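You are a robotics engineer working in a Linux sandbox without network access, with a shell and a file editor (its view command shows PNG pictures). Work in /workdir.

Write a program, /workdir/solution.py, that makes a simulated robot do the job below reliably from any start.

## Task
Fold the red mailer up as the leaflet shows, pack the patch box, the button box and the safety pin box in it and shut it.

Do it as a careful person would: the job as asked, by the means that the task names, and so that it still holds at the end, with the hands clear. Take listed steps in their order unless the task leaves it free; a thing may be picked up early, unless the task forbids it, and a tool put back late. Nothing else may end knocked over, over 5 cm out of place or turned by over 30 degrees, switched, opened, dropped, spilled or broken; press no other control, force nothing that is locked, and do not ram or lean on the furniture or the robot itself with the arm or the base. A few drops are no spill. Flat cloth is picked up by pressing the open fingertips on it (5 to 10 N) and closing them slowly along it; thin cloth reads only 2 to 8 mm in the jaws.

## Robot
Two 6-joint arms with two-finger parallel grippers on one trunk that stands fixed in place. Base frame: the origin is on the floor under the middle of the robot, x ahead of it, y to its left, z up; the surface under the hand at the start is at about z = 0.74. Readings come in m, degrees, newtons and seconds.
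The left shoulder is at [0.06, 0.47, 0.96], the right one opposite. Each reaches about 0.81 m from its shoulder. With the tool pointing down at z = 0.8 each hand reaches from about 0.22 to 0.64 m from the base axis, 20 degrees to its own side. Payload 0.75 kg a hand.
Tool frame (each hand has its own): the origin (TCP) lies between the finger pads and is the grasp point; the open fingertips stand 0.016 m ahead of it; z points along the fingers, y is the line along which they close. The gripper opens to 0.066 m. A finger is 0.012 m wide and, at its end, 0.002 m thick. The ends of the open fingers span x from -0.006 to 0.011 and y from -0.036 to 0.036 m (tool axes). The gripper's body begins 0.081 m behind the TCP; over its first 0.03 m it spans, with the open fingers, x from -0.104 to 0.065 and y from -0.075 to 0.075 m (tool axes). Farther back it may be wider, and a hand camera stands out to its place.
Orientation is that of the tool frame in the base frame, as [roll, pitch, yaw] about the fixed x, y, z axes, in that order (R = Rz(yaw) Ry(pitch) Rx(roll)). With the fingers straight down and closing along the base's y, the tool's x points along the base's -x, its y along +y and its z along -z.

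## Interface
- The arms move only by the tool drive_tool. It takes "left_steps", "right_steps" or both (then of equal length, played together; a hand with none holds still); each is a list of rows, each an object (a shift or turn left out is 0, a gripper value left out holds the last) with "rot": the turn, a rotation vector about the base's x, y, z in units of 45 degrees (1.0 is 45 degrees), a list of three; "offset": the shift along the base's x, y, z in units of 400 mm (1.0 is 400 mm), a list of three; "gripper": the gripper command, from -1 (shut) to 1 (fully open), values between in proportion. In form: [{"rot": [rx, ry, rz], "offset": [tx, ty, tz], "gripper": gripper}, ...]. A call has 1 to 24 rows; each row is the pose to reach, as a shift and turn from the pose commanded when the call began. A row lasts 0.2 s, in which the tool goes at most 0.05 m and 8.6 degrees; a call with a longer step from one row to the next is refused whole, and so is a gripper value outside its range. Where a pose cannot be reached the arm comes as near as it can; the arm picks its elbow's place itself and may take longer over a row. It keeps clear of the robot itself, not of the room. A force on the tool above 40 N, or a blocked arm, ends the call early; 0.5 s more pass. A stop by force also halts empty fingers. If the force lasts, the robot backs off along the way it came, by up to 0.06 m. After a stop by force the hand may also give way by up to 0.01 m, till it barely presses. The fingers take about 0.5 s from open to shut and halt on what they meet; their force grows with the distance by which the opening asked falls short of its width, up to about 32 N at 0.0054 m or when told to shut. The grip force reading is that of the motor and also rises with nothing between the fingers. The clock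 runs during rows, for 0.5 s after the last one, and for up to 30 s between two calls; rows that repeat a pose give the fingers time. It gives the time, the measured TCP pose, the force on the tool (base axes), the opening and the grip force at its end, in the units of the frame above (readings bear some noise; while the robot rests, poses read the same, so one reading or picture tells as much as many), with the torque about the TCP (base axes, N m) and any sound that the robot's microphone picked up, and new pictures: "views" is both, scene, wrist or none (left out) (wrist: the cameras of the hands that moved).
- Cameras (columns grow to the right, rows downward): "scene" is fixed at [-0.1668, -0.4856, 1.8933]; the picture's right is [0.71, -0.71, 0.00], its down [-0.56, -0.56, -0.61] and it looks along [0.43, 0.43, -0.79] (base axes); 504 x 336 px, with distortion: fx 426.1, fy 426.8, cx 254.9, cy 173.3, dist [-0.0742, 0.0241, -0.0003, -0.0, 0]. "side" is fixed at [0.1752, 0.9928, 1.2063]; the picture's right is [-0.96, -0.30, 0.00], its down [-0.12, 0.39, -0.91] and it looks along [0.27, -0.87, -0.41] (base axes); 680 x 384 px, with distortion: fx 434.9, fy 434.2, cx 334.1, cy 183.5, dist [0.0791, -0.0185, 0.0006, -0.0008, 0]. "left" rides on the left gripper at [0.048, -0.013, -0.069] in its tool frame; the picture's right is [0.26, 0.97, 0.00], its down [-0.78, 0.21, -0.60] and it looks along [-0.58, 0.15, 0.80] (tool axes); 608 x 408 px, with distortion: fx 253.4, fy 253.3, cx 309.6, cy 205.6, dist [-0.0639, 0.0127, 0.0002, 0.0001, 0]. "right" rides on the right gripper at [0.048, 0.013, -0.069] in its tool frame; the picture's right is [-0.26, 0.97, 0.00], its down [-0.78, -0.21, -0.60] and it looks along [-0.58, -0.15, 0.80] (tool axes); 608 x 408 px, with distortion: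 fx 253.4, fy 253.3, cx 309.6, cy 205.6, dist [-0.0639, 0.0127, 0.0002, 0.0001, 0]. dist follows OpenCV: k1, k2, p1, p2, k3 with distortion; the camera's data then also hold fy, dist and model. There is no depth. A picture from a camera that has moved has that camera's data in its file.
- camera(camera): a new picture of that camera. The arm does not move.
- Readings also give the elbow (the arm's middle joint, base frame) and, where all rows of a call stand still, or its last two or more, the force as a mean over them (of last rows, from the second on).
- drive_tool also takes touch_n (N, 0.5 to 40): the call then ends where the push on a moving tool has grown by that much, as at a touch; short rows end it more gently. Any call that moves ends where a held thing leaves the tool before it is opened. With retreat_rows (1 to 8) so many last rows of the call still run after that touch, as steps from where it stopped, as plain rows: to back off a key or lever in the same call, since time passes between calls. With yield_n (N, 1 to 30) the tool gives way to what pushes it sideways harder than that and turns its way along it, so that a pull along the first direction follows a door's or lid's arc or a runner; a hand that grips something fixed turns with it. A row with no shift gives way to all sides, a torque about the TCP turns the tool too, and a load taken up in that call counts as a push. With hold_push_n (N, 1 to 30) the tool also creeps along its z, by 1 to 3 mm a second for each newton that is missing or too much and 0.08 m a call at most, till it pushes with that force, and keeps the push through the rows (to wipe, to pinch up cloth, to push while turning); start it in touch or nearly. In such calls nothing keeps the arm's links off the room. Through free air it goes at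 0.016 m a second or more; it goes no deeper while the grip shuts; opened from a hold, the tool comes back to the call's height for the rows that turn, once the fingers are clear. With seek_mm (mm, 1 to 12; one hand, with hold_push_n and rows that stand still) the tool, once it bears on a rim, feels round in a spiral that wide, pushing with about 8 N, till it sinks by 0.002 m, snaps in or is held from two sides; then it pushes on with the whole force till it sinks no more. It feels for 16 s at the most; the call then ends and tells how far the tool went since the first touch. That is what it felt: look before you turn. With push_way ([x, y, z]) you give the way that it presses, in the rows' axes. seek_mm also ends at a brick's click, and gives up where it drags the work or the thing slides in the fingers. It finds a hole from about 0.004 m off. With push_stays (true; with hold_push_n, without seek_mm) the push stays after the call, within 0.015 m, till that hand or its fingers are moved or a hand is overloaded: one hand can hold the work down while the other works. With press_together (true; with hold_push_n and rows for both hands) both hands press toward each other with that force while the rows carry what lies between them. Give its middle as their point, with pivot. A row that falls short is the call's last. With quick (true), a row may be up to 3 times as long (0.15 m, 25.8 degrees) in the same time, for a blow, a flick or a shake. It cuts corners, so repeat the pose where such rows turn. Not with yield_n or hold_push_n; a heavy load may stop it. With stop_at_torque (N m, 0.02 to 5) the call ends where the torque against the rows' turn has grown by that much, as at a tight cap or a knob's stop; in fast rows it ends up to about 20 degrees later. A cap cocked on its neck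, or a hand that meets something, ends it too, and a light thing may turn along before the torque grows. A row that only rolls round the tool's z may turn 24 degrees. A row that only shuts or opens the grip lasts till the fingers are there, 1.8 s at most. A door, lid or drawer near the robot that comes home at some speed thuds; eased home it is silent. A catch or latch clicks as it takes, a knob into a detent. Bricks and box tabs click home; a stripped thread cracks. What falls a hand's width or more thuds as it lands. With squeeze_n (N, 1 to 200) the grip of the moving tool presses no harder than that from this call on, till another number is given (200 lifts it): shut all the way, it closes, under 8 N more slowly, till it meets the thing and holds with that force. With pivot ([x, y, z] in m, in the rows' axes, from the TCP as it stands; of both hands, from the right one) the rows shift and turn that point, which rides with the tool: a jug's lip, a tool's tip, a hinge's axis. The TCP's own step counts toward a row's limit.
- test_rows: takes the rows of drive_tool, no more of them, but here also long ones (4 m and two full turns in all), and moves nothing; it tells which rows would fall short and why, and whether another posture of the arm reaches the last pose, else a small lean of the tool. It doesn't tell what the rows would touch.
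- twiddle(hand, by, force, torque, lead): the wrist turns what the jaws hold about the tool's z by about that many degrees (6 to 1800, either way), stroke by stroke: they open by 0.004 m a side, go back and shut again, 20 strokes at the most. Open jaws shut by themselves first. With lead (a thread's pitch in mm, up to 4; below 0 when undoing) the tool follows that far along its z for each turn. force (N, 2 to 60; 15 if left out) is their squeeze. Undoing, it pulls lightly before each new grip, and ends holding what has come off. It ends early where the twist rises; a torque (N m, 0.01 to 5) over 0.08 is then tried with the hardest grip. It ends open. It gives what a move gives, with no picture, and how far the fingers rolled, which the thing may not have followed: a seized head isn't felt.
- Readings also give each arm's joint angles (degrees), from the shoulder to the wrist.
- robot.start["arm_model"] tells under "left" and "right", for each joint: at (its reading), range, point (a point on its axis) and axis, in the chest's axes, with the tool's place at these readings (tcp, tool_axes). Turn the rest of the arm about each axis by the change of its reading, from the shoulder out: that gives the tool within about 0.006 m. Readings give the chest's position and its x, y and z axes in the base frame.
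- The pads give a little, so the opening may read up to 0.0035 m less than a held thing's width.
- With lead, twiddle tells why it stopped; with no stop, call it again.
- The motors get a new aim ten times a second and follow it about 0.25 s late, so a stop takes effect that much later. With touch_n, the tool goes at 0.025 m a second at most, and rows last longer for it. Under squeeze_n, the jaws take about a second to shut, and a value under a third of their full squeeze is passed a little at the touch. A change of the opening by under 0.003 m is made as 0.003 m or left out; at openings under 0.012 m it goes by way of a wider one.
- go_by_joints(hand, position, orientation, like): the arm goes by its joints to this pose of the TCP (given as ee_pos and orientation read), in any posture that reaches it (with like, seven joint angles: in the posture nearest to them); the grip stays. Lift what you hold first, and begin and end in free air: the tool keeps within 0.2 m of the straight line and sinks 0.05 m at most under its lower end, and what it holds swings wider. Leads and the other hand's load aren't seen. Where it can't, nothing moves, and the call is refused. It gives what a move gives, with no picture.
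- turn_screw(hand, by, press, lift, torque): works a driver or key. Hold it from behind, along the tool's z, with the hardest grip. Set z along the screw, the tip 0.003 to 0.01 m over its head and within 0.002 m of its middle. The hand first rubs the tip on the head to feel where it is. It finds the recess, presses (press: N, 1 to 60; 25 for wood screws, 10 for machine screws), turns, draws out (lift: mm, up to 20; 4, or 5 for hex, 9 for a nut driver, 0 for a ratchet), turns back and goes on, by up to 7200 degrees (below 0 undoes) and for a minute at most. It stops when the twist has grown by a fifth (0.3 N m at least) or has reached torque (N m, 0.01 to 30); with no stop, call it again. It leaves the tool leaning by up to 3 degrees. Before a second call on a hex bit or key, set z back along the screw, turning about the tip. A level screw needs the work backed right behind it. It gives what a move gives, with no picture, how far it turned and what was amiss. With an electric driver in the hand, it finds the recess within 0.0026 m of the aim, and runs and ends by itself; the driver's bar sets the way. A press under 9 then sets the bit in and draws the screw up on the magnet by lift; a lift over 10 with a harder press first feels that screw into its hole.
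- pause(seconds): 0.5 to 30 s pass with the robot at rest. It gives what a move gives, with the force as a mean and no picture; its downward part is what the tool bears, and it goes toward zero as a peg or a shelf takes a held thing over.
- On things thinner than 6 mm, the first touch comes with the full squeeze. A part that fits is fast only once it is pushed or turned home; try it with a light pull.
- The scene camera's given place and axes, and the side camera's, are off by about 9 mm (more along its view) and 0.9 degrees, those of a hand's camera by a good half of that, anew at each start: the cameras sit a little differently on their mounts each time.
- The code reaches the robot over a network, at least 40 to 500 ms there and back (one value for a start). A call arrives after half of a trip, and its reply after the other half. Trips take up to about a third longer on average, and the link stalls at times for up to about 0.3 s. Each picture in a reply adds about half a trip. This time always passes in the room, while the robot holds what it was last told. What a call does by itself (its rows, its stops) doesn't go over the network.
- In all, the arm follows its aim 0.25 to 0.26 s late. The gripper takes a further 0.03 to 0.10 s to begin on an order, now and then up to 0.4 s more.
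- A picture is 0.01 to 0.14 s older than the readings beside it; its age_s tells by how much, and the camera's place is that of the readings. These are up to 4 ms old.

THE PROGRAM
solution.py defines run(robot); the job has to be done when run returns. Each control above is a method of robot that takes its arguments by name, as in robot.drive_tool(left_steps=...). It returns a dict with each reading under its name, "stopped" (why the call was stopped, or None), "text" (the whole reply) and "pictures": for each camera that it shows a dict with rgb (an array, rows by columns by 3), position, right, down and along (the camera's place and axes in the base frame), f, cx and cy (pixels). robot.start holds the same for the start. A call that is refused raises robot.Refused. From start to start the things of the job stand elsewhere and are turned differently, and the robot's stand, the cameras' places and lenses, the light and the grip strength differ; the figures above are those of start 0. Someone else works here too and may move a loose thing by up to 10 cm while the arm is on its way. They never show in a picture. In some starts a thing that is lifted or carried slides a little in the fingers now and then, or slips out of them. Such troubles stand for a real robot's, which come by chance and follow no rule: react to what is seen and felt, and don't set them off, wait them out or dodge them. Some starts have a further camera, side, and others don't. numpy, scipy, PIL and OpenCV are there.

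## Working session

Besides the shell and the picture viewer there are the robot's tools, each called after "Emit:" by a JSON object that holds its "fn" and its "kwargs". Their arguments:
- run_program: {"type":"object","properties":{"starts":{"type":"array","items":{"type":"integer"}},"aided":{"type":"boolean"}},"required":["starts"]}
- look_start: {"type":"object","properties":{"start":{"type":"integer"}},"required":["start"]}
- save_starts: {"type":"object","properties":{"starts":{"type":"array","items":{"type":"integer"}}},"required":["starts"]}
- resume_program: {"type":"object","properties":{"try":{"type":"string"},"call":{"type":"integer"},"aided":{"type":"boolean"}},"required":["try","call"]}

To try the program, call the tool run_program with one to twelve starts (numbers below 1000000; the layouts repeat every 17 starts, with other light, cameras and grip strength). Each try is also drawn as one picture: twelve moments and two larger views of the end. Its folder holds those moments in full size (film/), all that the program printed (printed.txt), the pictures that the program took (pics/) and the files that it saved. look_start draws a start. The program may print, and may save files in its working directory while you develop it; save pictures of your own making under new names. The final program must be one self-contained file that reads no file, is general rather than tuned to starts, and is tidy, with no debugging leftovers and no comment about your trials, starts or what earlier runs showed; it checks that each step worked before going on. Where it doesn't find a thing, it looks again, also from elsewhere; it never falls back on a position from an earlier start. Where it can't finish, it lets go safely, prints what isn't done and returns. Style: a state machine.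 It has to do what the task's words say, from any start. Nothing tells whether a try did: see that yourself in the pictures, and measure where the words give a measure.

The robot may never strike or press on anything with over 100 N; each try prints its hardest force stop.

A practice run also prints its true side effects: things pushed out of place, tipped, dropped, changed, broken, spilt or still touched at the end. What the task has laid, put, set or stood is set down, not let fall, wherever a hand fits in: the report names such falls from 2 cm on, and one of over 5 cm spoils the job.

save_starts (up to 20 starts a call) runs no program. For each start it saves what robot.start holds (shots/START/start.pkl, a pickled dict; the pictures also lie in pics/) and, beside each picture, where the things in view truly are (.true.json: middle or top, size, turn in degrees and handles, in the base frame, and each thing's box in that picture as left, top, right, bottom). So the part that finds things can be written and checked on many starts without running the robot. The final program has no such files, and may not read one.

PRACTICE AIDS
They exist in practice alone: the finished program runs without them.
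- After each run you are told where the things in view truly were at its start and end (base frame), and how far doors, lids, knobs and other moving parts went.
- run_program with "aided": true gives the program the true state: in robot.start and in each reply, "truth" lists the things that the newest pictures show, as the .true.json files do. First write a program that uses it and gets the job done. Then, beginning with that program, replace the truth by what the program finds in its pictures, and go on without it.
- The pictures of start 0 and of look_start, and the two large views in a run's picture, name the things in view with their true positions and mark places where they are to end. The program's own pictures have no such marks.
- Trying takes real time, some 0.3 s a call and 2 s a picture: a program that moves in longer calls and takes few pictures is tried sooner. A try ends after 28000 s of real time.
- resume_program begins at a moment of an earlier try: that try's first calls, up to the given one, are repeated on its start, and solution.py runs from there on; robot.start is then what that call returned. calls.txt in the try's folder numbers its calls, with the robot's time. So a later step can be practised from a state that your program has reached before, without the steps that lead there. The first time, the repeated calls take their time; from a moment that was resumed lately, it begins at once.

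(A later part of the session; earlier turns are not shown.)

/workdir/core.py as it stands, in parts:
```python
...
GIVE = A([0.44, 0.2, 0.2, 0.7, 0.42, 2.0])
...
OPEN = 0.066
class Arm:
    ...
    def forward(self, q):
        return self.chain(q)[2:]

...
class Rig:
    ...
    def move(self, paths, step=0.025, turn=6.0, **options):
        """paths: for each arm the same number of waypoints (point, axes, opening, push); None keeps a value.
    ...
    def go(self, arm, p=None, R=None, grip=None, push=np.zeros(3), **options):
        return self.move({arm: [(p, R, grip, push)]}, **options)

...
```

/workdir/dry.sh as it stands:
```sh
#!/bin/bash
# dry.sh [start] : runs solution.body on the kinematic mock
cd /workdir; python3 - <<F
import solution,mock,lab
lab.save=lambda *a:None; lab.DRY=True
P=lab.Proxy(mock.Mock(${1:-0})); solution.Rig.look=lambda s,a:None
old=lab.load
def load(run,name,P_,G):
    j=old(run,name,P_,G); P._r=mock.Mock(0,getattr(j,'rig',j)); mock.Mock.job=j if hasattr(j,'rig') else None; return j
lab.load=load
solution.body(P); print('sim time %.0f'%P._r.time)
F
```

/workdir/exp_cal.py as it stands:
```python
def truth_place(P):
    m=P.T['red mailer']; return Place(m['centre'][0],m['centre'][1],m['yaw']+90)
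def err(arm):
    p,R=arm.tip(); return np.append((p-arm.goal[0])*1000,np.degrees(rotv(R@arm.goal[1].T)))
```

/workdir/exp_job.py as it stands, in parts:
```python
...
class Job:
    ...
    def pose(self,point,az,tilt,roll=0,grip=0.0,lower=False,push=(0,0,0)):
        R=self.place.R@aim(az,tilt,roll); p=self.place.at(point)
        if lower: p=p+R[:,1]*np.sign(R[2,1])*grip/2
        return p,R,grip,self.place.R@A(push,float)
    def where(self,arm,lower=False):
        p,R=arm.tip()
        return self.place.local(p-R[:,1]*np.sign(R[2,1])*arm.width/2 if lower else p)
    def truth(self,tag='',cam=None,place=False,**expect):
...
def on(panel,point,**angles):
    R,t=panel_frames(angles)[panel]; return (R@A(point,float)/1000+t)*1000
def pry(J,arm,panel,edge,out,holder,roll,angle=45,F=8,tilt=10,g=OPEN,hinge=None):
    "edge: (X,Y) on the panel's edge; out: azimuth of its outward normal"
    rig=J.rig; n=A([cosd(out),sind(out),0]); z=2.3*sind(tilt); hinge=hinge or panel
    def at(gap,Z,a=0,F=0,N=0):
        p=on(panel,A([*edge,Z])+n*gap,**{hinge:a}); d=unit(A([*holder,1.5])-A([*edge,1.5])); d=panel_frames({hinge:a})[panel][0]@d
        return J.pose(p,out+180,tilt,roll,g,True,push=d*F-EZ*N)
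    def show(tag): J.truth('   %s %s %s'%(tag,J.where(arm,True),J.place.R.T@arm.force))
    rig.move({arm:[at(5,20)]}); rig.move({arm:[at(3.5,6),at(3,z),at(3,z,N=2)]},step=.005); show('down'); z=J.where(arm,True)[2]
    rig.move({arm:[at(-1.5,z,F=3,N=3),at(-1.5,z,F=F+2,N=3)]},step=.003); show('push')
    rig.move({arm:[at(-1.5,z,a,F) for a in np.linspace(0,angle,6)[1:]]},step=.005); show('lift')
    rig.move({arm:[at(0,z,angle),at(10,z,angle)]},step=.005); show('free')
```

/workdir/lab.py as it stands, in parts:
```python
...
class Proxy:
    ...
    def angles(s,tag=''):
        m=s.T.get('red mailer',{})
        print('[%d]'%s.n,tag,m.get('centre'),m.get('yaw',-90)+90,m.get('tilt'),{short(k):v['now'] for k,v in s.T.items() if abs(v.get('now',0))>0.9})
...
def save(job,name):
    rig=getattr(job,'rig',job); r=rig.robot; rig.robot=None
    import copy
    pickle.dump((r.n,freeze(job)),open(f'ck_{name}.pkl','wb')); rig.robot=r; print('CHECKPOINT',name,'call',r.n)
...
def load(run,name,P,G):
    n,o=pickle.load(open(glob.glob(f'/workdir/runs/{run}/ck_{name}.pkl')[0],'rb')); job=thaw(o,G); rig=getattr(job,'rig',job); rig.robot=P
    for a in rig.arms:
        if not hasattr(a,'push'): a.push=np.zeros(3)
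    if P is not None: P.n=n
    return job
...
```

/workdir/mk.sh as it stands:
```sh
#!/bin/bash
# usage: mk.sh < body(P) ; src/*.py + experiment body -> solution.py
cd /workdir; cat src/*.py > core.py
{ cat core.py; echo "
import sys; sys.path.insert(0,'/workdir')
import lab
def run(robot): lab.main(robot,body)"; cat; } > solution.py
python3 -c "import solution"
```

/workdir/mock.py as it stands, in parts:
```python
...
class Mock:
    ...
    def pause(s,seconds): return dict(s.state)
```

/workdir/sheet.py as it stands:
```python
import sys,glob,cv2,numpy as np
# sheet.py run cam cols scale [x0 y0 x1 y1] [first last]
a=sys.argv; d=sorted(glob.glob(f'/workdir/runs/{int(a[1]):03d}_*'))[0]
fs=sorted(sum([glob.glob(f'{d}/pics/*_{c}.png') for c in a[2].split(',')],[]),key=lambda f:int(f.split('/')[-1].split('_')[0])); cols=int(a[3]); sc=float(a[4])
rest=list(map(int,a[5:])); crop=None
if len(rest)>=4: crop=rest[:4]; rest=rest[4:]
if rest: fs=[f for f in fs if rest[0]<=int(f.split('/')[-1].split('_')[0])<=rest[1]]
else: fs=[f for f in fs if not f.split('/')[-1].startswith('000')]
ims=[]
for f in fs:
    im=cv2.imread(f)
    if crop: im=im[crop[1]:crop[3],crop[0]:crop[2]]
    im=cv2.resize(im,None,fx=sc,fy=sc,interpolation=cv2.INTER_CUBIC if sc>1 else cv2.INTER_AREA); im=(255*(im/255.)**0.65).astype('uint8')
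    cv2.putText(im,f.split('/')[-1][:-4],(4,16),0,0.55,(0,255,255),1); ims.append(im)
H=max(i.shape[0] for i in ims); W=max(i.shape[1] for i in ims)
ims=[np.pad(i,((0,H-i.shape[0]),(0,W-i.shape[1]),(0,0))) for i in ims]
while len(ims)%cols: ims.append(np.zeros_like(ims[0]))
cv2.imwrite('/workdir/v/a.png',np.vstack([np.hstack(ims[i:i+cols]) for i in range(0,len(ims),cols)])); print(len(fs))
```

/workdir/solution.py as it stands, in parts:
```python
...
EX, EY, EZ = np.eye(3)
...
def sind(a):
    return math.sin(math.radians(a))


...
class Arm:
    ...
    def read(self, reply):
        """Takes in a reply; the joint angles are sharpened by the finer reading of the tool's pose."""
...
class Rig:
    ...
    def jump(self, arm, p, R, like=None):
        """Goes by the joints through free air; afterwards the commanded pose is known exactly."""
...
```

```bash
cd /workdir && cat $(ls -d runs/* | tail -1)/out.txt
```

```text
[130]  at [1. 0. 1.] yaw -0 tilt 0 lbe=20
[132]    under [ 87.8 140.7   5.4] [-2.8  4.5  4. ] at [1. 0. 1.] yaw -0 tilt 0 lbe=20
[134]    over 100 wait 0 [87.6 90.8 46.5] [-2.   3.3  2.1] at [1. 0. 1.] yaw -0 tilt 0 lbe=97
[135]        rest [ 87.9 138.1  17.5] [ 0.4 -0.7  1.6] at [ 0. -1.  1.] yaw -0 tilt 0 lbe=48
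[136]    over 100 wait 0 [87.8 90.6 46.7] [-2.   2.4  1.6] at [ 0. -1.  1.] yaw -0 tilt 0 lbe=97
[137]        rest [ 88.  138.5  16.8] [ 0.6 -0.7  0.9] at [ 0. -1.  1.] yaw -0 tilt 0 lbe=50
[138]    over 100 wait 0 [86.9 90.3 46. ] [-2.2  3.   1.4] at [ 0. -1.  1.] yaw -0 tilt 0 lbe=98
[139]        rest [ 87.5 138.8  17. ] [ 0.3 -0.7  1.2] at [ 0. -1.  1.] yaw -0 tilt 0 lbe=52
[141]    over 100 wait 20 [87.2 90.7 46.8] [-1.4  2.6  1.9] at [ 0. -1.  1.] yaw -0 tilt 0 lbe=99
[142]        rest [ 86.9 138.5  17.6] [ 1.4 -0.4  1.4] at [ 0. -1.  1.] yaw -0 tilt 0 lbe=58
[143]    over 100 wait 0 [87.4 90.5 46.4] [-1.3  2.6  2. ] at [ 0. -1.  1.] yaw -0 tilt 0 lbe=97
[144]        rest [ 87.9 138.7  17.8] [ 0.4 -1.   1.2] at [ 0. -1.  1.] yaw -0 tilt 0 lbe=58
[145]    over 160 wait 0 [87.7 53.6 20.4] [-1.3  3.   2.2] at [ 0. -1.  1.] yaw -0 tilt 0 lbe=156
[146]        rest [ 88.1 138.5  17.4] [ 1.2 -1.   1.8] at [ 0. -1.  1.] yaw -0 tilt 0 lbe=80
[147]    over 160 wait 0 [87.6 53.5 21.8] [-0.9  2.7  2.4] at [ 0. -1.  1.] yaw -0 tilt 0 lbe=155
[148]        rest [ 88.3 138.2  18. ] [ 1.2 -0.7  1.4] at [ 0. -1.  1.] yaw -0 tilt 0 lbe=84
[150]    over 160 wait 20 [87.  52.9 22. ] [-1.5  2.2  1.2] at [ 0. -1.  1.] yaw -0 tilt 0 lbe=157
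[151]        rest [ 87.4 138.8  17.8] [ 1.  -0.7  1.9] at [ 0. -1.  1.] yaw -0 tilt 0 lbe=94
[152]    over 176 wait 0 [87.6 49.7 10. ] [-0.6  3.4  2.3] at [ 0. -1.  1.] yaw -0 tilt 0 lbe=170
[153]        rest [ 87.4 138.6  17. ] [ 1.4 -1.7  0.6] at [ 0. -1.  1.] yaw -0 tilt 0 lbe=97
[155]    over 176 wait 15 [87.3 50.1  9.8] [-2.2  2.   2.2] at [ 0. -1.  1.] yaw -0 tilt 0 lbe=171
[156]        rest [ 88.4 138.2  17.6] [0.3 0.3 1.8] at [ 0. -1.  1.] yaw -0 tilt 0 lbe=103
[157]    over 176 wait 0 [87.2 49.8  9.4] [-1.7  2.   1.9] at [ 0. -1.  1.] yaw -0 tilt 0 lbe=171
[158]        rest [ 87.8 138.1  17.6] [ 0.3 -1.7  1.5] at [ 0. -1.  1.] yaw -0 tilt 0 lbe=103
[159]    later [ 87.8 138.1  17.6] [ 0.3 -1.7  1.5] at [-1. -0.  1.] yaw -0 tilt 0 lbe=103
real time 282 s
```

```bash
cd /workdir
ls runs | tail -3; tail -5 runs/021_start0/out.txt
```

```text
019_start0
020_start0
021_start0
[156]        rest [ 88.4 138.2  17.6] [0.3 0.3 1.8] at [ 0. -1.  1.] yaw -0 tilt 0 lbe=103
[157]    over 176 wait 0 [87.2 49.8  9.4] [-1.7  2.   1.9] at [ 0. -1.  1.] yaw -0 tilt 0 lbe=171
[158]        rest [ 87.8 138.1  17.6] [ 0.3 -1.7  1.5] at [ 0. -1.  1.] yaw -0 tilt 0 lbe=103
[159]    later [ 87.8 138.1  17.6] [ 0.3 -1.7  1.5] at [-1. -0.  1.] yaw -0 tilt 0 lbe=103
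real time 282 s
```

```bash
cd /workdir && cat exp_cal.py exp_job.py - <<'E' | ./mk.sh
def body(P):
    J=lab.load('019_start0','A',P,globals()); rig=J.rig; L,R=rig.arms
    J.truth('','left',place=True)
    def show(tag,cam=None,**k): J.truth('   %s %s %s'%(tag,J.where(L,True),J.place.R.T@L.force),cam,**k)
    rig.go(L,*J.pose((192,160,40),-90,10,-90,OPEN,True)); J.truth('','left')
    pry(J,L,'lw',(192,151),90,(30,-70),-90,50)
    J.truth('','left',place=True,lw=20)
    lab.save(J,'B')
    def at(p,az,tilt): return J.pose(p,az,tilt,-90,0)
    rig.move({L:[at((195,175,55),-90,35),at((195,168,12),-90,55)]}); rig.move({L:[at((195,135,8),-90,56)]},step=.008); show('under','scene')
    rig.move({L:[at((193,110,25),-90,66),at((188,80,45),-100,72)]},step=.008); show('in','scene',back=15,lid=7,lw=30)
    for th,az,tilt in ((25,-110,72),(45,-130,68),(65,-150,60)):
        rig.go(L,*at(on('lid',(190,70,-2),back=th,lid=.45*th),az,tilt),step=.012); show('lid %d'%th,'scene',back=th,lid=.45*th)
    for th,az,tilt in ((90,-160,55),(110,-165,50),(130,-170,45),(145,-170,42),(157,-170,42)):
        rig.go(L,*at(on('back',(118,45,-4),back=th),az,tilt),step=.012); show('back %d'%th,'scene',back=th,lid=min(10,(100-th)*1.3))
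    P.pause(seconds=8); show('held','side')
    rig.move({L:[at(on('back',(112,45,-6),back=th),-160,tilt) for th,tilt in ((140,45),(120,52),(100,62),(80,70))]}); show('released','scene',back=88,lid=-40)
    J.truth('','side'); lab.save(J,'C')
E
./dry.sh
```

```text
      ~ drive R.f+:base=0 R.f-:base=0

   down [190.9 154.9  -1.4] [-0.1 -0.3 -0.6]
      ~ drive L.f+:lw=0 R.f+:base=0 R.f-:base=0
   push [177.8 137.1  -3.7] [-0.1 -0.3 -0.6]
      ~ drive L.f+:lw=1 R.f+:base=0 R.f-:base=0
   lift [180.  123.3  42.2] [-0.1 -0.3 -0.6]
      ~ drive R.f+:base=0 R.f-:base=0
   free [192.  136.9  56.4] [-0.1 -0.3 -0.6]

      ~ drive L.f-:lw=0 R.f+:base=0 R.f-:base=0
   under [194.9 135.    7.9] [-0.1 -0.3 -0.6]
      ~ drive L.f+:lw=0 L.f-:lw=0 R.f+:base=0 R.f-:base=0
   in [187.9  80.   44.9] [-0.1 -0.3 -0.6]
      ~ drive L.f+:lw=0 R.f+:base=0 R.f-:base=0
   lid 25 [173.9  70.1  63.7] [-0.1 -0.3 -0.6]
      ~ drive L.f+:lid=0 L.f+:lw=0 L.f-:lid=1 L.f-:lw=0 L.d405:tuck=4 R.f+:base=0 R.f-:base=0
   lid 45 [138.   70.1 104.3] [-0.1 -0.3 -0.6]
      ~ drive L.f+:lid=0 L.f+:tuck=1 L.f+:lw=0 L.f-:lid=0 L.f-:tuck=0 L.f-:lw=0 L.rail:tuck=0 L.d405:tuck=0 R.f+:base=0 R.f-:base=0
   lid 65 [ 89.1  70.1 125.8] [-0.1 -0.3 -0.6]
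      ~ drive L.f+:back=0 L.f+:lid=0 L.f-:lid=0 R.f+:base=0 R.f-:base=0
   back 90 [64.5 45.  60.5] [-0.1 -0.3 -0.6]
      ~ drive L.f+:back=0 L.f-:back=0 L.f-:lid=0 R.f+:base=0 R.f-:base=0
   back 110 [44.  45.1 58.9] [-0.1 -0.3 -0.6]
      ~ drive L.f+:back=0 L.f-:back=0 L.f-:lid=0 R.f+:base=0 R.f-:base=0 R.d405:lid=7 R.d405:rw=7
   back 130 [25.3 45.1 50.3] [-0.1 -0.3 -0.6]
      ~ drive L.f+:back=0 L.f-:back=0 R.f+:base=0 R.f-:base=0 R.d405:lid=0 R.d405:rw=0
   back 145 [13.8 45.1 39.9] [-0.1 -0.3 -0.6]
      ~ drive L.f+:back=0 L.f-:back=0 R.f+:base=0 R.f-:base=0 R.d405:lid=0 R.d405:tuck=2 R.d405:rw=0
   back 157 [ 6.8 45.  29.6] [-0.1 -0.3 -0.6]
   held [ 6.8 45.  29.6] [-0.1 -0.3 -0.6]
      ~ drive R.f+:base=0 R.f-:base=0 R.d405:lid=0 R.d405:tuck=0 R.d405:rw=0
   released [75.6 45.  52.4] [-0.1 -0.3 -0.6]

sim time 40
```

```bash
cd /workdir && python3 - <<'E'
s=open('solution.py').read(); i=s.index('def body(P)')
b=s[i:].replace("rig.go(L,*J.pose((192,160,40),-90,10,-90,OPEN,True))","rig.go(L,L.goal[0]+EZ*.05); rig.jump(L,*J.pose((192,160,70),-90,10,90,OPEN,True)[:2])").replace("(30,-70),-90,50","(30,-70),90,50").replace("J.pose(p,az,tilt,-90,0)","J.pose(p,az,tilt,90,0)").replace("(25,-110,72),(45,-130,68),(65,-150,60)","(25,-100,74),(45,-115,72),(65,-145,62)")
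open('solution.py','w').write(s[:i]+b)
E
./dry.sh | grep -e MOCK -e 'L\.[rdcma]' -e Error -e time
```

```text
Traceback (most recent call last):
  File "<stdin>", line 8, in <module>
  File "/workdir/solution.py", line 643, in body
    rig.move({L:[at((195,175,55),-90,35),at((195,168,12),-90,55)]}); rig.move({L:[at((195,135,8),-90,56)]},step=.008); show('under','scene')
    ~~~~~~~~^^^^^^^^^^^^^^^^^^^^^^^^^^^^^^^^^^^^^^^^^^^^^^^^^^^^^^^
  File "/workdir/solution.py", line 513, in move
    raise Trouble(f'the {arm.side} hand cannot reach {pose[0].round(3)}')
solution.Trouble: the left hand cannot reach [0.5 0.4 0.8]
```

Emit:
{"fn": "resume_program", "kwargs": {"try": "019_start0", "call": 122, "aided": true}}

```text
start 0: the program ran to its end; ended at 210 s after 10 calls; force stops 0; side effects: kit box is still touched; picture: runs/022_start0/film.png
truly, at the start (base frame, m): red mailer middle [0.361, 0.286, 0.741], turned -74.0 degrees; patch box middle [0.398, -0.048, 0.748], turned -84.0 degrees; red mailer inside top [0.365, 0.287, 0.743], turned -74.0 degrees; button box middle [0.298, -0.054, 0.748], turned -105.0 degrees; safety pin box middle [0.476, -0.035, 0.748], turned -108.0 degrees; red mailer front wall middle [0.27, 0.26, 0.741], turned to 0.0 degrees (shut 90.0, open 0.0); red mailer right front ear middle [0.304, 0.143, 0.741], turned to -0.0 degrees (shut 90.0, open 0.0); red mailer right outer wall middle [0.398, 0.156, 0.741], turned to -0.0 degrees (shut 90.0, open 0.0); red mailer back wall middle [0.453, 0.312, 0.741], turned to -0.0 degrees (shut 90.0, open 0.0); red mailer right inner wall middle [0.42, 0.08, 0.741], turned to 0.0 degrees (shut 90.0, open 0.0); red mailer right wall top middle [0.409, 0.118, 0.741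], turned to 0.0 degrees (shut 90.0, open 0.0); red mailer left front ear middle [0.237, 0.377, 0.741], turned to -0.0 degrees (shut 90.0, open 0.0); red mailer right back ear middle [0.485, 0.195, 0.741], turned to 0.0 degrees (shut 90.0, open 0.0); red mailer left outer wall middle [0.324, 0.416, 0.741], turned to -0.0 degrees (shut 90.0, open 0.0); red mailer left back ear middle [0.418, 0.428, 0.741], turned to 0.0 degrees (shut 90.0, open 0.0); red mailer left wall top middle [0.313, 0.454, 0.741], turned to 0.0 degrees (shut 90.0, open 0.0)
truly, at the end (base frame, m): red mailer middle [0.405, 0.15, 0.741], turned -61.0 degrees; patch box middle [0.508, -0.232, 0.748], turned 180.0 degrees; red mailer inside top [0.408, 0.152, 0.743], turned -61.0 degrees; button box middle [0.51, -0.157, 0.748], turned -180.0 degrees; safety pin box middle [0.509, -0.307, 0.748], turned -180.0 degrees; red mailer right outer wall middle [0.47, 0.032, 0.742], turned to 0.0 degrees (shut 90.0, open 0.0); red mailer left lid wing middle [0.515, 0.341, 0.742], turned to 1.3 degrees (shut 90.0, open 0.0); red mailer right front ear middle [0.381, -0.002, 0.742], turned to 0.0 degrees (shut 90.0, open 0.0); red mailer right wall top middle [0.489, -0.003, 0.742], turned to -0.0 degrees (shut 90.0, open 0.0); red mailer front wall middle [0.321, 0.104, 0.742], turned to 0.0 degrees (shut 90.0, open 0.0); red mailer left back ear middle [0.428, 0.301, 0.742], turned to 0.0 degrees (shut 90.0, open 0.0); red mailer right back ear middle [0.546, 0.089, 0.742], turned to 0.0 degrees (shut 90.0, open 0.0); red mailer lid middle [0.571, 0.241, 0.742], turned to -0.0 degrees (shut 90.0, open 0.0); red mailer back wall middle [0.488, 0.196, 0.742], turned to 0.0 degrees (shut 90.0, open 0.0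); red mailer right inner wall middle [0.508, -0.038, 0.742], turned to 0.0 degrees (shut 90.0, open 0.0); red mailer tuck flap middle [0.65, 0.285, 0.741], turned to 0.0 degrees (shut 90.0, open 0.0)
truly, parts that move: red mailer front wall turns from 90 (shut) to 0 (open) degrees: 0 at the start, 0 to 0 on the way, 0 at the end; red mailer right front ear turns from 90 (shut) to 0 (open) degrees: -0 at the start, -0 to -0 on the way, 0 at the end; red mailer right outer wall turns from 90 (shut) to 0 (open) degrees: -0 at the start, -0 to -0 on the way, 0 at the end; red mailer back wall turns from 90 (shut) to 0 (open) degrees: -0 at the start, -0 to -0 on the way, 0 at the end; red mailer right inner wall turns from 90 (shut) to 0 (open) degrees: 0 at the start, 0 to 0 on the way, 0 at the end; red mailer right wall top turns from 90 (shut) to 0 (open) degrees: 0 at the start, 0 to 0 on the way, -0 at the end; red mailer left front ear turns from 90 (shut) to 0 (open) degrees: -0 at the start, -0 to -0 on the way, -0 at the end; red mailer right back ear turns from 90 (shut) to 0 (open) degrees: 0 at the start, 0 to 0 on the way, 0 at the end
```

```bash
cd /workdir && cat $(ls -d runs/* | tail -1)/out.txt; python3 sheet.py 22 scene 4 1.6 130 70 350 250
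```

```text
[123]  at [-0. -0.  1.] yaw -0 tilt 0 
[126]  at [-0. -0.  1.] yaw -0 tilt 0 
[128]    down [191.3 151.6  -0.2] [ 3.7 -1.4  6.8] at [-0. -0.  1.] yaw -0 tilt 0 
[129]    push [189.5 149.1  -0.4] [ 3.1 11.8  7. ] at [-0. -0.  1.] yaw -0 tilt 0 
[130]    lift [179.5 120.9  42.9] [-1.1 -0.4 -2.4] at [ 1. -1.  1.] yaw -0 tilt 0 lw=1.3
[131]    free [192.4 136.3  57.1] [ 2.8 -2.4 -1.2] at [ 1. -1.  1.] yaw -0 tilt 0 lw=1.3
[132]  at [ 1. -1.  1.] yaw -0 tilt 0 lw=1.3
CHECKPOINT B call 132
Traceback (most recent call last):
  File "/workdir/lab.py", line 55, in main
    try: body(P)
         ~~~~^^^
  File "solution.py", line 643, in body
    rig.move({L:[at((195,175,55),-90,35),at((195,168,12),-90,55)]}); rig.move({L:[at((195,135,8),-90,56)]},step=.008); show('under','scene')
    ~~~~~~~~^^^^^^^^^^^^^^^^^^^^^^^^^^^^^^^^^^^^^^^^^^^^^^^^^^^^^^^
  File "solution.py", line 513, in move
    raise Trouble(f'the {arm.side} hand cannot reach {pose[0].round(3)}')
<run_path>.Trouble: the left hand cannot reach [0.5 0.4 0.8]
real time 27 sTraceback (most recent call last):
  File "/workdir/sheet.py", line 15, in <module>
    H=max(i.shape[0] for i in ims); W=max(i.shape[1] for i in ims)
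ValueError: max() iterable argument is empty
```

View /workdir/v/a.png

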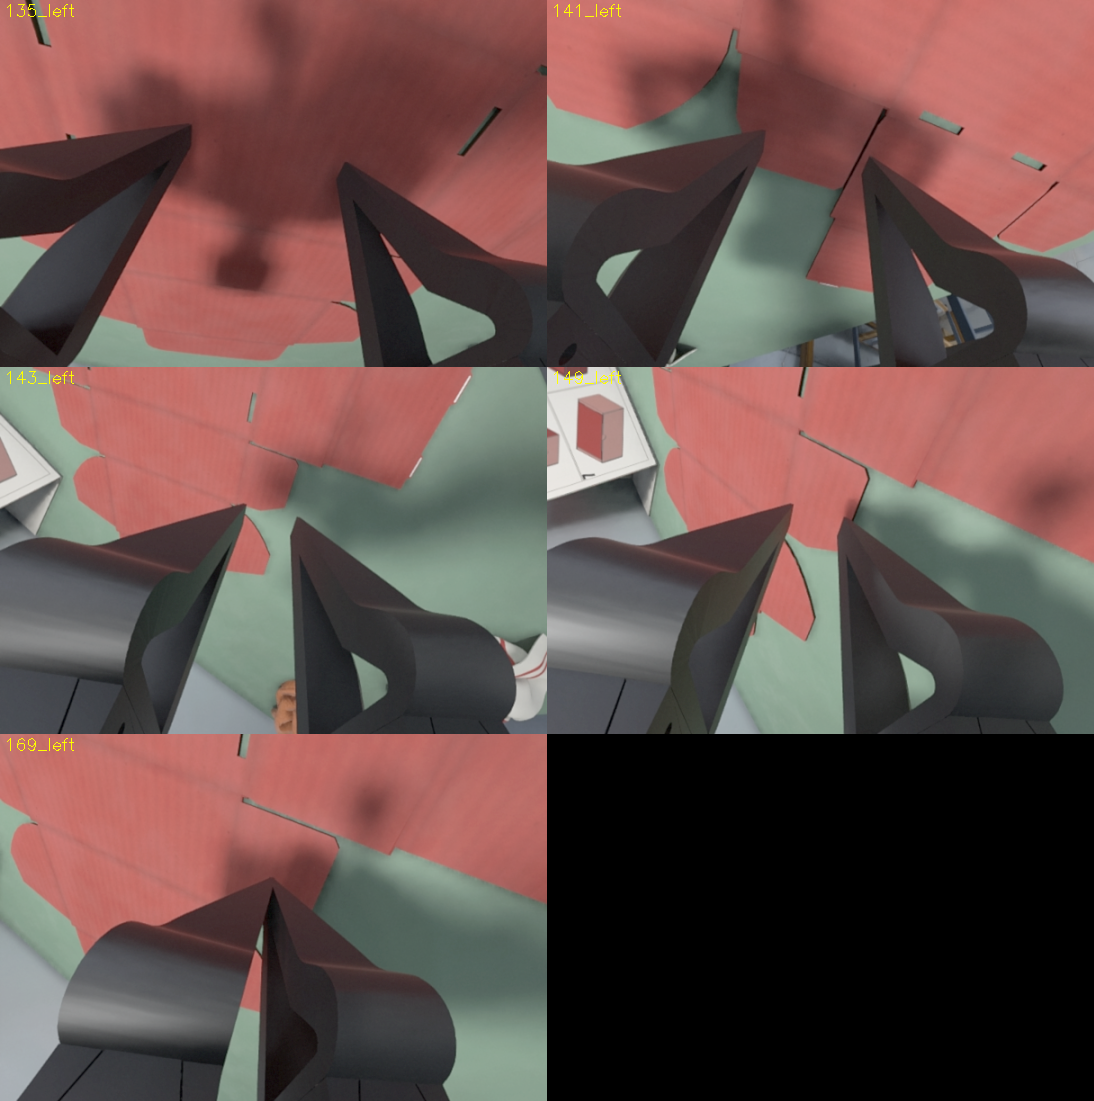

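```bash
cd /workdir && python3 - <<'E'
s=open('exp_job.py').read()
s=s.replace("    rig.move({arm:[at(-1.5,z,a,F) for a in np.linspace(0,angle,6)[1:]]},step=.005); show('lift')","    for a in np.linspace(0,angle,6)[1:]: rig.move({arm:[at(-1.5,z,a,F)]},step=.005); show('lift %d'%a)")
open('exp_job.py','w').write(s)
E
cat exp_cal.py exp_job.py - <<'E' | ./mk.sh
def body(P):
    J=lab.load('019_start0','A',P,globals()); rig=J.rig; L,R=rig.arms
    J.truth('','left',place=True)
    def show(tag,cam=None,**k): J.truth('   %s %s %s'%(tag,J.where(L,True),J.place.R.T@L.force),cam,**k)
    rig.go(L,*J.pose((200,160,40),-90,10,-90,OPEN,True)); J.truth('','scene')
    pry(J,L,'lw',(203,151),90,(110,-70),-90,45)
    J.truth('','scene',place=True,lw=20)
    lab.save(J,'B')
    if J.angles['lw']<10: return
    def at(p,az,tilt): return J.pose(p,az,tilt,-90,0)
    rig.move({L:[at((198,175,55),-90,35),at((198,168,12),-90,55)]}); rig.move({L:[at((198,135,8),-90,56)]},step=.008); show('under','scene')
    rig.move({L:[at((195,110,25),-90,66),at((190,80,45),-92,72)]},step=.008); show('in','scene',back=15,lid=7,lw=30)
    for th,az,tilt in ((25,-92,74),(45,-95,74),(65,-100,70)):
        rig.go(L,*at(on('lid',(190,72,-4),back=th,lid=.42*th),az,tilt),step=.012); show('lid %d'%th,'scene',back=th,lid=.42*th)
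    rig.go(L,*at(on('lid',(165,65,-4),back=80,lid=20),-135,62),step=.012); show('swing','scene',back=80,lid=20)
    for th,az,tilt in ((90,-160,55),(110,-165,50),(130,-170,45),(145,-170,42),(157,-170,42)):
        rig.go(L,*at(on('back',(118,45,-4),back=th),az,tilt),step=.012); show('back %d'%th,'scene',back=th,lid=min(10,(100-th)*1.3))
    P.pause(seconds=8); show('held','side')
    rig.move({L:[at(on('back',(112,45,-6),back=th),-160,tilt) for th,tilt in ((140,45),(120,52),(100,62),(80,70))]}); show('released','scene',back=88,lid=-40)
    J.truth('','side'); lab.save(J,'C')
E
./dry.sh | grep -e MOCK -e 'L\.[rdcma]' -e Error -e time -e Trouble
```

```text
sim time 46
```

Emit:
{"fn": "resume_program", "kwargs": {"try": "019_start0", "call": 122, "aided": true}}

```text
start 0: the program ran to its end; ended at 211 s after 13 calls; force stops 0; side effects: kit box is still touched; picture: runs/023_start0/film.png
truly, at the start (base frame, m): red mailer middle [0.361, 0.286, 0.741], turned -74.0 degrees; patch box middle [0.398, -0.048, 0.748], turned -84.0 degrees; red mailer inside top [0.365, 0.287, 0.743], turned -74.0 degrees; button box middle [0.298, -0.054, 0.748], turned -105.0 degrees; safety pin box middle [0.476, -0.035, 0.748], turned -108.0 degrees; red mailer front wall middle [0.27, 0.26, 0.741], turned to 0.0 degrees (shut 90.0, open 0.0); red mailer right front ear middle [0.304, 0.143, 0.741], turned to -0.0 degrees (shut 90.0, open 0.0); red mailer right outer wall middle [0.398, 0.156, 0.741], turned to -0.0 degrees (shut 90.0, open 0.0); red mailer back wall middle [0.453, 0.312, 0.741], turned to -0.0 degrees (shut 90.0, open 0.0); red mailer right inner wall middle [0.42, 0.08, 0.741], turned to 0.0 degrees (shut 90.0, open 0.0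); red mailer right wall top middle [0.409, 0.118, 0.741], turned to 0.0 degrees (shut 90.0, open 0.0); red mailer left front ear middle [0.237, 0.377, 0.741], turned to -0.0 degrees (shut 90.0, open 0.0); red mailer right back ear middle [0.485, 0.195, 0.741], turned to 0.0 degrees (shut 90.0, open 0.0); red mailer left outer wall middle [0.324, 0.416, 0.741], turned to -0.0 degrees (shut 90.0, open 0.0); red mailer left back ear middle [0.418, 0.428, 0.741], turned to 0.0 degrees (shut 90.0, open 0.0); red mailer left wall top middle [0.313, 0.454, 0.741], turned to 0.0 degrees (shut 90.0, open 0.0)
truly, at the end (base frame, m): red mailer middle [0.406, 0.15, 0.741], turned -62.0 degrees; patch box middle [0.508, -0.232, 0.748], turned 180.0 degrees; red mailer inside top [0.409, 0.152, 0.743], turned -62.0 degrees; button box middle [0.51, -0.157, 0.748], turned -180.0 degrees; safety pin box middle [0.509, -0.307, 0.748], turned -180.0 degrees; red mailer right outer wall middle [0.469, 0.031, 0.741], turned to 0.0 degrees (shut 90.0, open 0.0); red mailer left lid wing middle [0.519, 0.34, 0.742], turned to 0.7 degrees (shut 90.0, open 0.0); red mailer right front ear middle [0.38, -0.002, 0.742], turned to 0.0 degrees (shut 90.0, open 0.0); red mailer right wall top middle [0.488, -0.005, 0.741], turned to -0.0 degrees (shut 90.0, open 0.0); red mailer front wall middle [0.322, 0.105, 0.742], turned to 0.0 degrees (shut 90.0, open 0.0); red mailer right back ear middle [0.546, 0.087, 0.742], turned to 0.0 degrees (shut 90.0, open 0.0); red mailer left back ear middle [0.432, 0.301, 0.742], turned to 0.0 degrees (shut 90.0, open 0.0); red mailer lid middle [0.573, 0.239, 0.742], turned to -0.0 degrees (shut 90.0, open 0.0); red mailer back wall middle [0.49, 0.195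, 0.742], turned to 0.0 degrees (shut 90.0, open 0.0); red mailer right inner wall middle [0.507, -0.039, 0.742], turned to 0.0 degrees (shut 90.0, open 0.0); red mailer tuck flap middle [0.653, 0.281, 0.742], turned to 0.0 degrees (shut 90.0, open 0.0)
truly, parts that move: red mailer front wall turns from 90 (shut) to 0 (open) degrees: 0 at the start, 0 to 0 on the way, 0 at the end; red mailer right front ear turns from 90 (shut) to 0 (open) degrees: -0 at the start, -0 to -0 on the way, 0 at the end; red mailer right outer wall turns from 90 (shut) to 0 (open) degrees: -0 at the start, -0 to -0 on the way, 0 at the end; red mailer back wall turns from 90 (shut) to 0 (open) degrees: -0 at the start, -0 to -0 on the way, 0 at the end; red mailer right inner wall turns from 90 (shut) to 0 (open) degrees: 0 at the start, 0 to 0 on the way, 0 at the end; red mailer right wall top turns from 90 (shut) to 0 (open) degrees: 0 at the start, 0 to 0 on the way, -0 at the end; red mailer left front ear turns from 90 (shut) to 0 (open) degrees: -0 at the start, -0 to -0 on the way, -0 at the end; red mailer right back ear turns from 90 (shut) to 0 (open) degrees: 0 at the start, 0 to 0 on the way, 0 at the end
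```

```bash
cd /workdir && cat $(ls -d runs/* | tail -1)/out.txt; python3 sheet.py 23 scene 4 1.4 130 60 350 240
```

```text
[123]  at [-0. -0.  1.] yaw -0 tilt 0 
[125]  at [-0. -0.  1.] yaw -0 tilt 0 
[127]    down [202.1 151.9  -0.6] [ 2.4 -1.2  8.4] at [-0. -0.  1.] yaw -0 tilt 0 
[128]    push [204.1 145.4   1.4] [ 6.9  6.  -1.3] at [ 2. -1.  1.] yaw -1 tilt 0 lw=1.5
[129]    lift 9 [196.3 137.8   9.8] [ 0.4  0.8 -2.4] at [ 2. -1.  1.] yaw -1 tilt 0 lw=0.7
[130]    lift 18 [193.7 134.4  18.5] [-0.6  0.2 -2.7] at [ 2. -1.  1.] yaw -1 tilt 0 lw=0.7
[131]    lift 27 [193.2 133.2  26. ] [ 0.3  0.7 -3. ] at [ 2. -1.  1.] yaw -1 tilt 0 lw=0.7
[132]    lift 36 [193.2 129.   34. ] [ 0.5 -0.3 -1.9] at [ 2. -1.  1.] yaw -1 tilt 0 lw=0.7
[133]    lift 45 [192.6 124.9  39.6] [ 0.4  0.6 -1.8] at [ 2. -1.  1.] yaw -1 tilt 0 lw=0.7
[134]    free [203.7 141.   52.5] [ 3.  -3.4 -1.4] at [ 2. -1.  1.] yaw -1 tilt 0 lw=0.7
[135]  at [ 2. -1.  1.] yaw -1 tilt 0 lw=0.7
CHECKPOINT B call 135
real time 30 s
2
```

```bash
cd /workdir && python3 - <<'E'
s=open('solution.py').read(); i=s.index('def body(P)')
b=s[i:].replace("    J.truth('','left',place=True)\n","""    z=3+5*sind(38)
    rig.move({R:[J.pose((-10,-70,z),20,38),J.pose((-10,-70,20),20,38),J.pose((-18,-52,20),15,40,0,OPEN)]},step=.01)
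    rig.move({R:[J.pose((-18,-52,z),15,40,0,OPEN),J.pose((-18,-52,z),15,40,0,OPEN,push=(0,0,-22))]},step=.006); print('hold',J.where(R),R.force)
    J.truth('','left',place=True); lab.save(J,'A')
""",1).replace("(203,151),90,(110,-70),-90,45","(197,151),90,(95,-70),-90,45,7").replace("(118,45,-4)","(118,10,-4)").replace("(112,45,-6)","(112,10,-6)")
open('solution.py','w').write(s[:i]+b)
E
./dry.sh | grep -e MOCK -e 'L\.[rdcma]' -e Error -e time -e Trouble -e hands -e q2
```

```text
      ~ drive R.f+:base=0 R.f+:front=0 R.f-:rfe=0 R.f-:ro=0 R.d405:lid=4 R.cam-table=-8 R.cam:front=0 R.cam:rfe=5 L.q2=67
sim time 52
```

Emit:
{"fn": "resume_program", "kwargs": {"try": "019_start0", "call": 122, "aided": true}}

```text
start 0: the program ran to its end; ended at 216 s after 15 calls; force stops 0; side effects: kit box is still touched; picture: runs/024_start0/film.png
truly, at the start (base frame, m): red mailer middle [0.361, 0.286, 0.741], turned -74.0 degrees; patch box middle [0.398, -0.048, 0.748], turned -84.0 degrees; red mailer inside top [0.365, 0.287, 0.743], turned -74.0 degrees; button box middle [0.298, -0.054, 0.748], turned -105.0 degrees; safety pin box middle [0.476, -0.035, 0.748], turned -108.0 degrees; red mailer front wall middle [0.27, 0.26, 0.741], turned to 0.0 degrees (shut 90.0, open 0.0); red mailer right front ear middle [0.304, 0.143, 0.741], turned to -0.0 degrees (shut 90.0, open 0.0); red mailer right outer wall middle [0.398, 0.156, 0.741], turned to -0.0 degrees (shut 90.0, open 0.0); red mailer back wall middle [0.453, 0.312, 0.741], turned to -0.0 degrees (shut 90.0, open 0.0); red mailer right inner wall middle [0.42, 0.08, 0.741], turned to 0.0 degrees (shut 90.0, open 0.0); red mailer right wall top middle [0.409, 0.118, 0.741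], turned to 0.0 degrees (shut 90.0, open 0.0); red mailer left front ear middle [0.237, 0.377, 0.741], turned to -0.0 degrees (shut 90.0, open 0.0); red mailer right back ear middle [0.485, 0.195, 0.741], turned to 0.0 degrees (shut 90.0, open 0.0); red mailer left outer wall middle [0.324, 0.416, 0.741], turned to -0.0 degrees (shut 90.0, open 0.0); red mailer left back ear middle [0.418, 0.428, 0.741], turned to 0.0 degrees (shut 90.0, open 0.0); red mailer left wall top middle [0.313, 0.454, 0.741], turned to 0.0 degrees (shut 90.0, open 0.0)
truly, at the end (base frame, m): red mailer middle [0.405, 0.15, 0.741], turned -61.0 degrees; patch box middle [0.508, -0.232, 0.748], turned 180.0 degrees; red mailer inside top [0.408, 0.151, 0.743], turned -61.0 degrees; button box middle [0.51, -0.157, 0.748], turned -180.0 degrees; safety pin box middle [0.509, -0.307, 0.748], turned -180.0 degrees; red mailer left lid wing middle [0.515, 0.341, 0.744], turned to 4.4 degrees (shut 90.0, open 0.0); red mailer front wall middle [0.321, 0.104, 0.742], turned to 0.0 degrees (shut 90.0, open 0.0); red mailer right outer wall middle [0.47, 0.031, 0.742], turned to 0.0 degrees (shut 90.0, open 0.0); red mailer right front ear middle [0.381, -0.002, 0.742], turned to 0.0 degrees (shut 90.0, open 0.0); red mailer right wall top middle [0.489, -0.004, 0.742], turned to -0.0 degrees (shut 90.0, open 0.0); red mailer left back ear middle [0.429, 0.301, 0.742], turned to 0.0 degrees (shut 90.0, open 0.0); red mailer lid middle [0.571, 0.241, 0.742], turned to 0.0 degrees (shut 90.0, open 0.0); red mailer back wall middle [0.488, 0.196, 0.741], turned to -0.0 degrees (shut 90.0, open 0.0); red mailer right back ear middle [0.546, 0.089, 0.742], turned to 0.0 degrees (shut 90.0, open 0.0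); red mailer tuck flap middle [0.65, 0.284, 0.742], turned to 0.0 degrees (shut 90.0, open 0.0); red mailer right inner wall middle [0.508, -0.038, 0.742], turned to 0.0 degrees (shut 90.0, open 0.0)
truly, parts that move: red mailer front wall turns from 90 (shut) to 0 (open) degrees: 0 at the start, 0 to 0 on the way, 0 at the end; red mailer right front ear turns from 90 (shut) to 0 (open) degrees: -0 at the start, -0 to -0 on the way, 0 at the end; red mailer right outer wall turns from 90 (shut) to 0 (open) degrees: -0 at the start, -0 to -0 on the way, 0 at the end; red mailer back wall turns from 90 (shut) to 0 (open) degrees: -0 at the start, -0 to 0.3 on the way, -0 at the end; red mailer right inner wall turns from 90 (shut) to 0 (open) degrees: 0 at the start, 0 to 0 on the way, 0 at the end; red mailer right wall top turns from 90 (shut) to 0 (open) degrees: 0 at the start, 0 to 0 on the way, -0 at the end; red mailer left front ear turns from 90 (shut) to 0 (open) degrees: -0 at the start, -0 to -0 on the way, -0 at the end; red mailer right back ear turns from 90 (shut) to 0 (open) degrees: 0 at the start, 0 to 0 on the way, 0 at the end
```

```bash
cd /workdir && cat $(ls -d runs/* | tail -1)/out.txt; python3 sheet.py 24 scene 4 1.4 130 60 350 240
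```

```text
hold [-19.2 -52.3   5.9] [ 5.2  5.5 21.5]
[125]  at [-0. -0.  1.] yaw -0 tilt 0 
CHECKPOINT A call 125
[127]  at [ 0. -0.  1.] yaw -0 tilt 0 
[129]    down [196.8 152.6  -0.5] [1.8 0.2 5.5] at [ 0. -0.  1.] yaw -0 tilt 0 
[130]    push [197.5 148.8   0.7] [ 3.7  9.3 -1.7] at [ 1. -1.  1.] yaw -0 tilt 0 lw=0.8
[131]    lift 9 [197.1 148.    9.4] [ 2.4  5.3 -2.5] at [ 1. -1.  1.] yaw -0 tilt 0 lw=8
[132]    lift 18 [197.  146.4  16.7] [ 4.   5.9 -3.6] at [ 1. -1.  1.] yaw -0 tilt 0 lid=0.6 lw=14
[133]    lift 27 [188.1 134.1  26.5] [-0.7  0.3 -2.3] at [ 1. -1.  1.] yaw -0 tilt 0 lw=4.4
[134]    lift 36 [187.5 130.5  34.3] [-0.5  0.5 -1.9] at [ 1. -1.  1.] yaw -0 tilt 0 lw=4.4
[135]    lift 45 [189.  124.6  42.8] [-0.8  0.4 -3. ] at [ 1. -1.  1.] yaw -0 tilt 0 lw=4.4
[136]    free [197.1 140.4  52.2] [ 3.  -3.  -1.4] at [ 1. -1.  1.] yaw -0 tilt 0 lw=4.4
[137]  at [ 1. -1.  1.] yaw -0 tilt 0 lw=4.4
CHECKPOINT B call 137
real time 34 s
2
```

```bash
cd /workdir && python3 - <<'E'
s=open('exp_job.py').read()
s=s.replace("    for a in np.linspace(0,angle,6)[1:]: rig.move({arm:[at(-1.5,z,a,F)]},step=.005); show('lift %d'%a)","    rig.move({arm:[at(-1.5,z,a,F) for a in np.linspace(0,angle,6)[1:]]},step=.005); show('lift')")
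open('exp_job.py','w').write(s)
s=open('solution.py').read(); b=s[s.index('def body(P)'):]
b="""def body(P):
    J=lab.load('024_start0','A',P,globals()); rig=J.rig; L,R=rig.arms
"""+b[b.index('    def show(tag,cam'):]
b=b.replace("J.pose((200,160,40),-90,10,-90,OPEN,True)","J.pose((230,140,40),-160,10,-90,OPEN,True)").replace("(197,151),90,(95,-70),-90,45,7","(222,136.8),19.4,(-18,10),-90,45,8")
open('body.py','w').write(b)
E
cat > b.sh <<'E'
#!/bin/bash
# b.sh : builds solution.py from body.py and dry-runs it
cd /workdir; cat exp_cal.py exp_job.py body.py | ./mk.sh && ./dry.sh 2>&1 | grep -e MOCK -e "${1:-[LR]\.[rdcmaq]}" -e Error -e time -e Trouble -e hands -e line | cut -c1-220
E
chmod +x b.sh; ./b.sh 'L\.[rdcmaq]'
```

```text
      ~ drive R.f+:base=0 R.f-:base=0 R.d405:lid=3 R.d405:tuck=1 L.q2=67
sim time 45
```

Emit:
{"fn": "resume_program", "kwargs": {"try": "024_start0", "call": 125, "aided": true}}

```text
start 0: the program ran to its end; ended at 213 s after 8 calls; force stops 0; side effects: kit box is still touched; picture: runs/025_start0/film.png
truly, at the start (base frame, m): red mailer middle [0.361, 0.286, 0.741], turned -74.0 degrees; patch box middle [0.398, -0.048, 0.748], turned -84.0 degrees; red mailer inside top [0.365, 0.287, 0.743], turned -74.0 degrees; button box middle [0.298, -0.054, 0.748], turned -105.0 degrees; safety pin box middle [0.476, -0.035, 0.748], turned -108.0 degrees; red mailer front wall middle [0.27, 0.26, 0.741], turned to 0.0 degrees (shut 90.0, open 0.0); red mailer right front ear middle [0.304, 0.143, 0.741], turned to -0.0 degrees (shut 90.0, open 0.0); red mailer right outer wall middle [0.398, 0.156, 0.741], turned to -0.0 degrees (shut 90.0, open 0.0); red mailer back wall middle [0.453, 0.312, 0.741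], turned to -0.0 degrees (shut 90.0, open 0.0); red mailer right inner wall middle [0.42, 0.08, 0.741], turned to 0.0 degrees (shut 90.0, open 0.0); red mailer right wall top middle [0.409, 0.118, 0.741], turned to 0.0 degrees (shut 90.0, open 0.0); red mailer left front ear middle [0.237, 0.377, 0.741], turned to -0.0 degrees (shut 90.0, open 0.0); red mailer right back ear middle [0.485, 0.195, 0.741], turned to 0.0 degrees (shut 90.0, open 0.0); red mailer left outer wall middle [0.324, 0.416, 0.741], turned to -0.0 degrees (shut 90.0, open 0.0); red mailer left back ear middle [0.418, 0.428, 0.741], turned to 0.0 degrees (shut 90.0, open 0.0); red mailer left wall top middle [0.313, 0.454, 0.741], turned to 0.0 degrees (shut 90.0, open 0.0)
truly, at the end (base frame, m): red mailer middle [0.404, 0.15, 0.741], turned -61.0 degrees; patch box middle [0.508, -0.232, 0.748], turned 180.0 degrees; red mailer inside top [0.407, 0.152, 0.743], turned -61.0 degrees; button box middle [0.51, -0.157, 0.748], turned -180.0 degrees; safety pin box middle [0.509, -0.307, 0.748], turned -180.0 degrees; red mailer left lid wing middle [0.512, 0.342, 0.742], turned to -0.0 degrees (shut 90.0, open 0.0); red mailer front wall middle [0.321, 0.103, 0.742], turned to 0.0 degrees (shut 90.0, open 0.0); red mailer right outer wall middle [0.47, 0.032, 0.741], turned to 0.0 degrees (shut 90.0, open 0.0); red mailer right front ear middle [0.381, -0.002, 0.742], turned to 0.0 degrees (shut 90.0, open 0.0); red mailer left back ear middle [0.426, 0.302, 0.742], turned to 0.0 degrees (shut 90.0, open 0.0); red mailer right wall top middle [0.49, -0.002, 0.741], turned to -0.0 degrees (shut 90.0, open 0.0); red mailer lid middle [0.569, 0.243, 0.742], turned to -0.1 degrees (shut 90.0,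 open 0.0); red mailer back wall middle [0.487, 0.197, 0.742], turned to 0.0 degrees (shut 90.0, open 0.0); red mailer right back ear middle [0.545, 0.09, 0.742], turned to 0.0 degrees (shut 90.0, open 0.0); red mailer tuck flap middle [0.647, 0.287, 0.742], turned to 0.0 degrees (shut 90.0, open 0.0); red mailer right inner wall middle [0.509, -0.037, 0.742], turned to 0.0 degrees (shut 90.0, open 0.0)
truly, parts that move: red mailer front wall turns from 90 (shut) to 0 (open) degrees: 0 at the start, 0 to 0 on the way, 0 at the end; red mailer right front ear turns from 90 (shut) to 0 (open) degrees: -0 at the start, -0 to -0 on the way, 0 at the end; red mailer right outer wall turns from 90 (shut) to 0 (open) degrees: -0 at the start, -0 to -0 on the way, 0 at the end; red mailer back wall turns from 90 (shut) to 0 (open) degrees: -0 at the start, -0 to -0 on the way, 0 at the end; red mailer right inner wall turns from 90 (shut) to 0 (open) degrees: 0 at the start, 0 to 0 on the way, 0 at the end; red mailer right wall top turns from 90 (shut) to 0 (open) degrees: 0 at the start, 0 to 0 on the way, -0 at the end; red mailer left front ear turns from 90 (shut) to 0 (open) degrees: -0 at the start, -0 to -0 on the way, -0 at the end; red mailer right back ear turns from 90 (shut) to 0 (open) degrees: 0 at the start, 0 to 0 on the way, 0 at the end
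```

```bash
cd /workdir && cat $(ls -d runs/* | tail -1)/out.txt; python3 sheet.py 25 scene 4 1.4 130 60 350 240
```

```text
[127]  at [ 0. -0.  1.] yaw -0 tilt 0 
[129]    down [223.1 137.    2.2] [ 1.2  0.3 12.7] at [ 0. -0.  1.] yaw -0 tilt 0 
[130]    push [214.4 133.3   2.5] [5.9 4.5 9. ] at [ 0. -0.  1.] yaw -0 tilt 0 
[131]    lift [205.6 112.7  33.2] [-0.7  0.3 -2.3] at [ 0. -0.  1.] yaw -0 tilt 0 
[132]    free [231.2 123.9  40. ] [-4.6  2.4  0.2] at [ 0. -0.  1.] yaw -0 tilt 0 
[133]  at [ 0. -0.  1.] yaw -0 tilt 0 
CHECKPOINT B call 133
real time 23 s
2
```

```bash
cd /workdir && python3 - <<'E'
s=open('exp_job.py').read()
s=s.replace("rig.move({arm:[at(5,20)]}); rig.move({arm:[at(3.5,6),at(3,z),at(3,z,N=2)]},step=.005)","rig.move({arm:[at(8,25)]}); rig.move({arm:[at(6,6),at(5.5,z),at(5.5,z,N=1.5)]},step=.005)")
open('exp_job.py','w').write(s)
b=open('body.py').read()
b=b.replace("""    pry(J,L,'lw',(222,136.8),19.4,(-18,10),-90,45,8)
    J.truth('','scene',place=True,lw=20)
""","""    for k in range(3):
        pry(J,L,'lw',(222,136.8),19.4,(-18,10),-90,45,8)
        J.truth('','scene',place=True,lw=20)
        if J.angles['lw']>10: break
""")
open('body.py','w').write(b)
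E
./b.sh 'L\.[rdcmaq]'
```

```text
      ~ drive R.f+:base=0 R.f-:base=0 R.d405:lid=3 R.d405:tuck=1 L.q2=67
sim time 45
```

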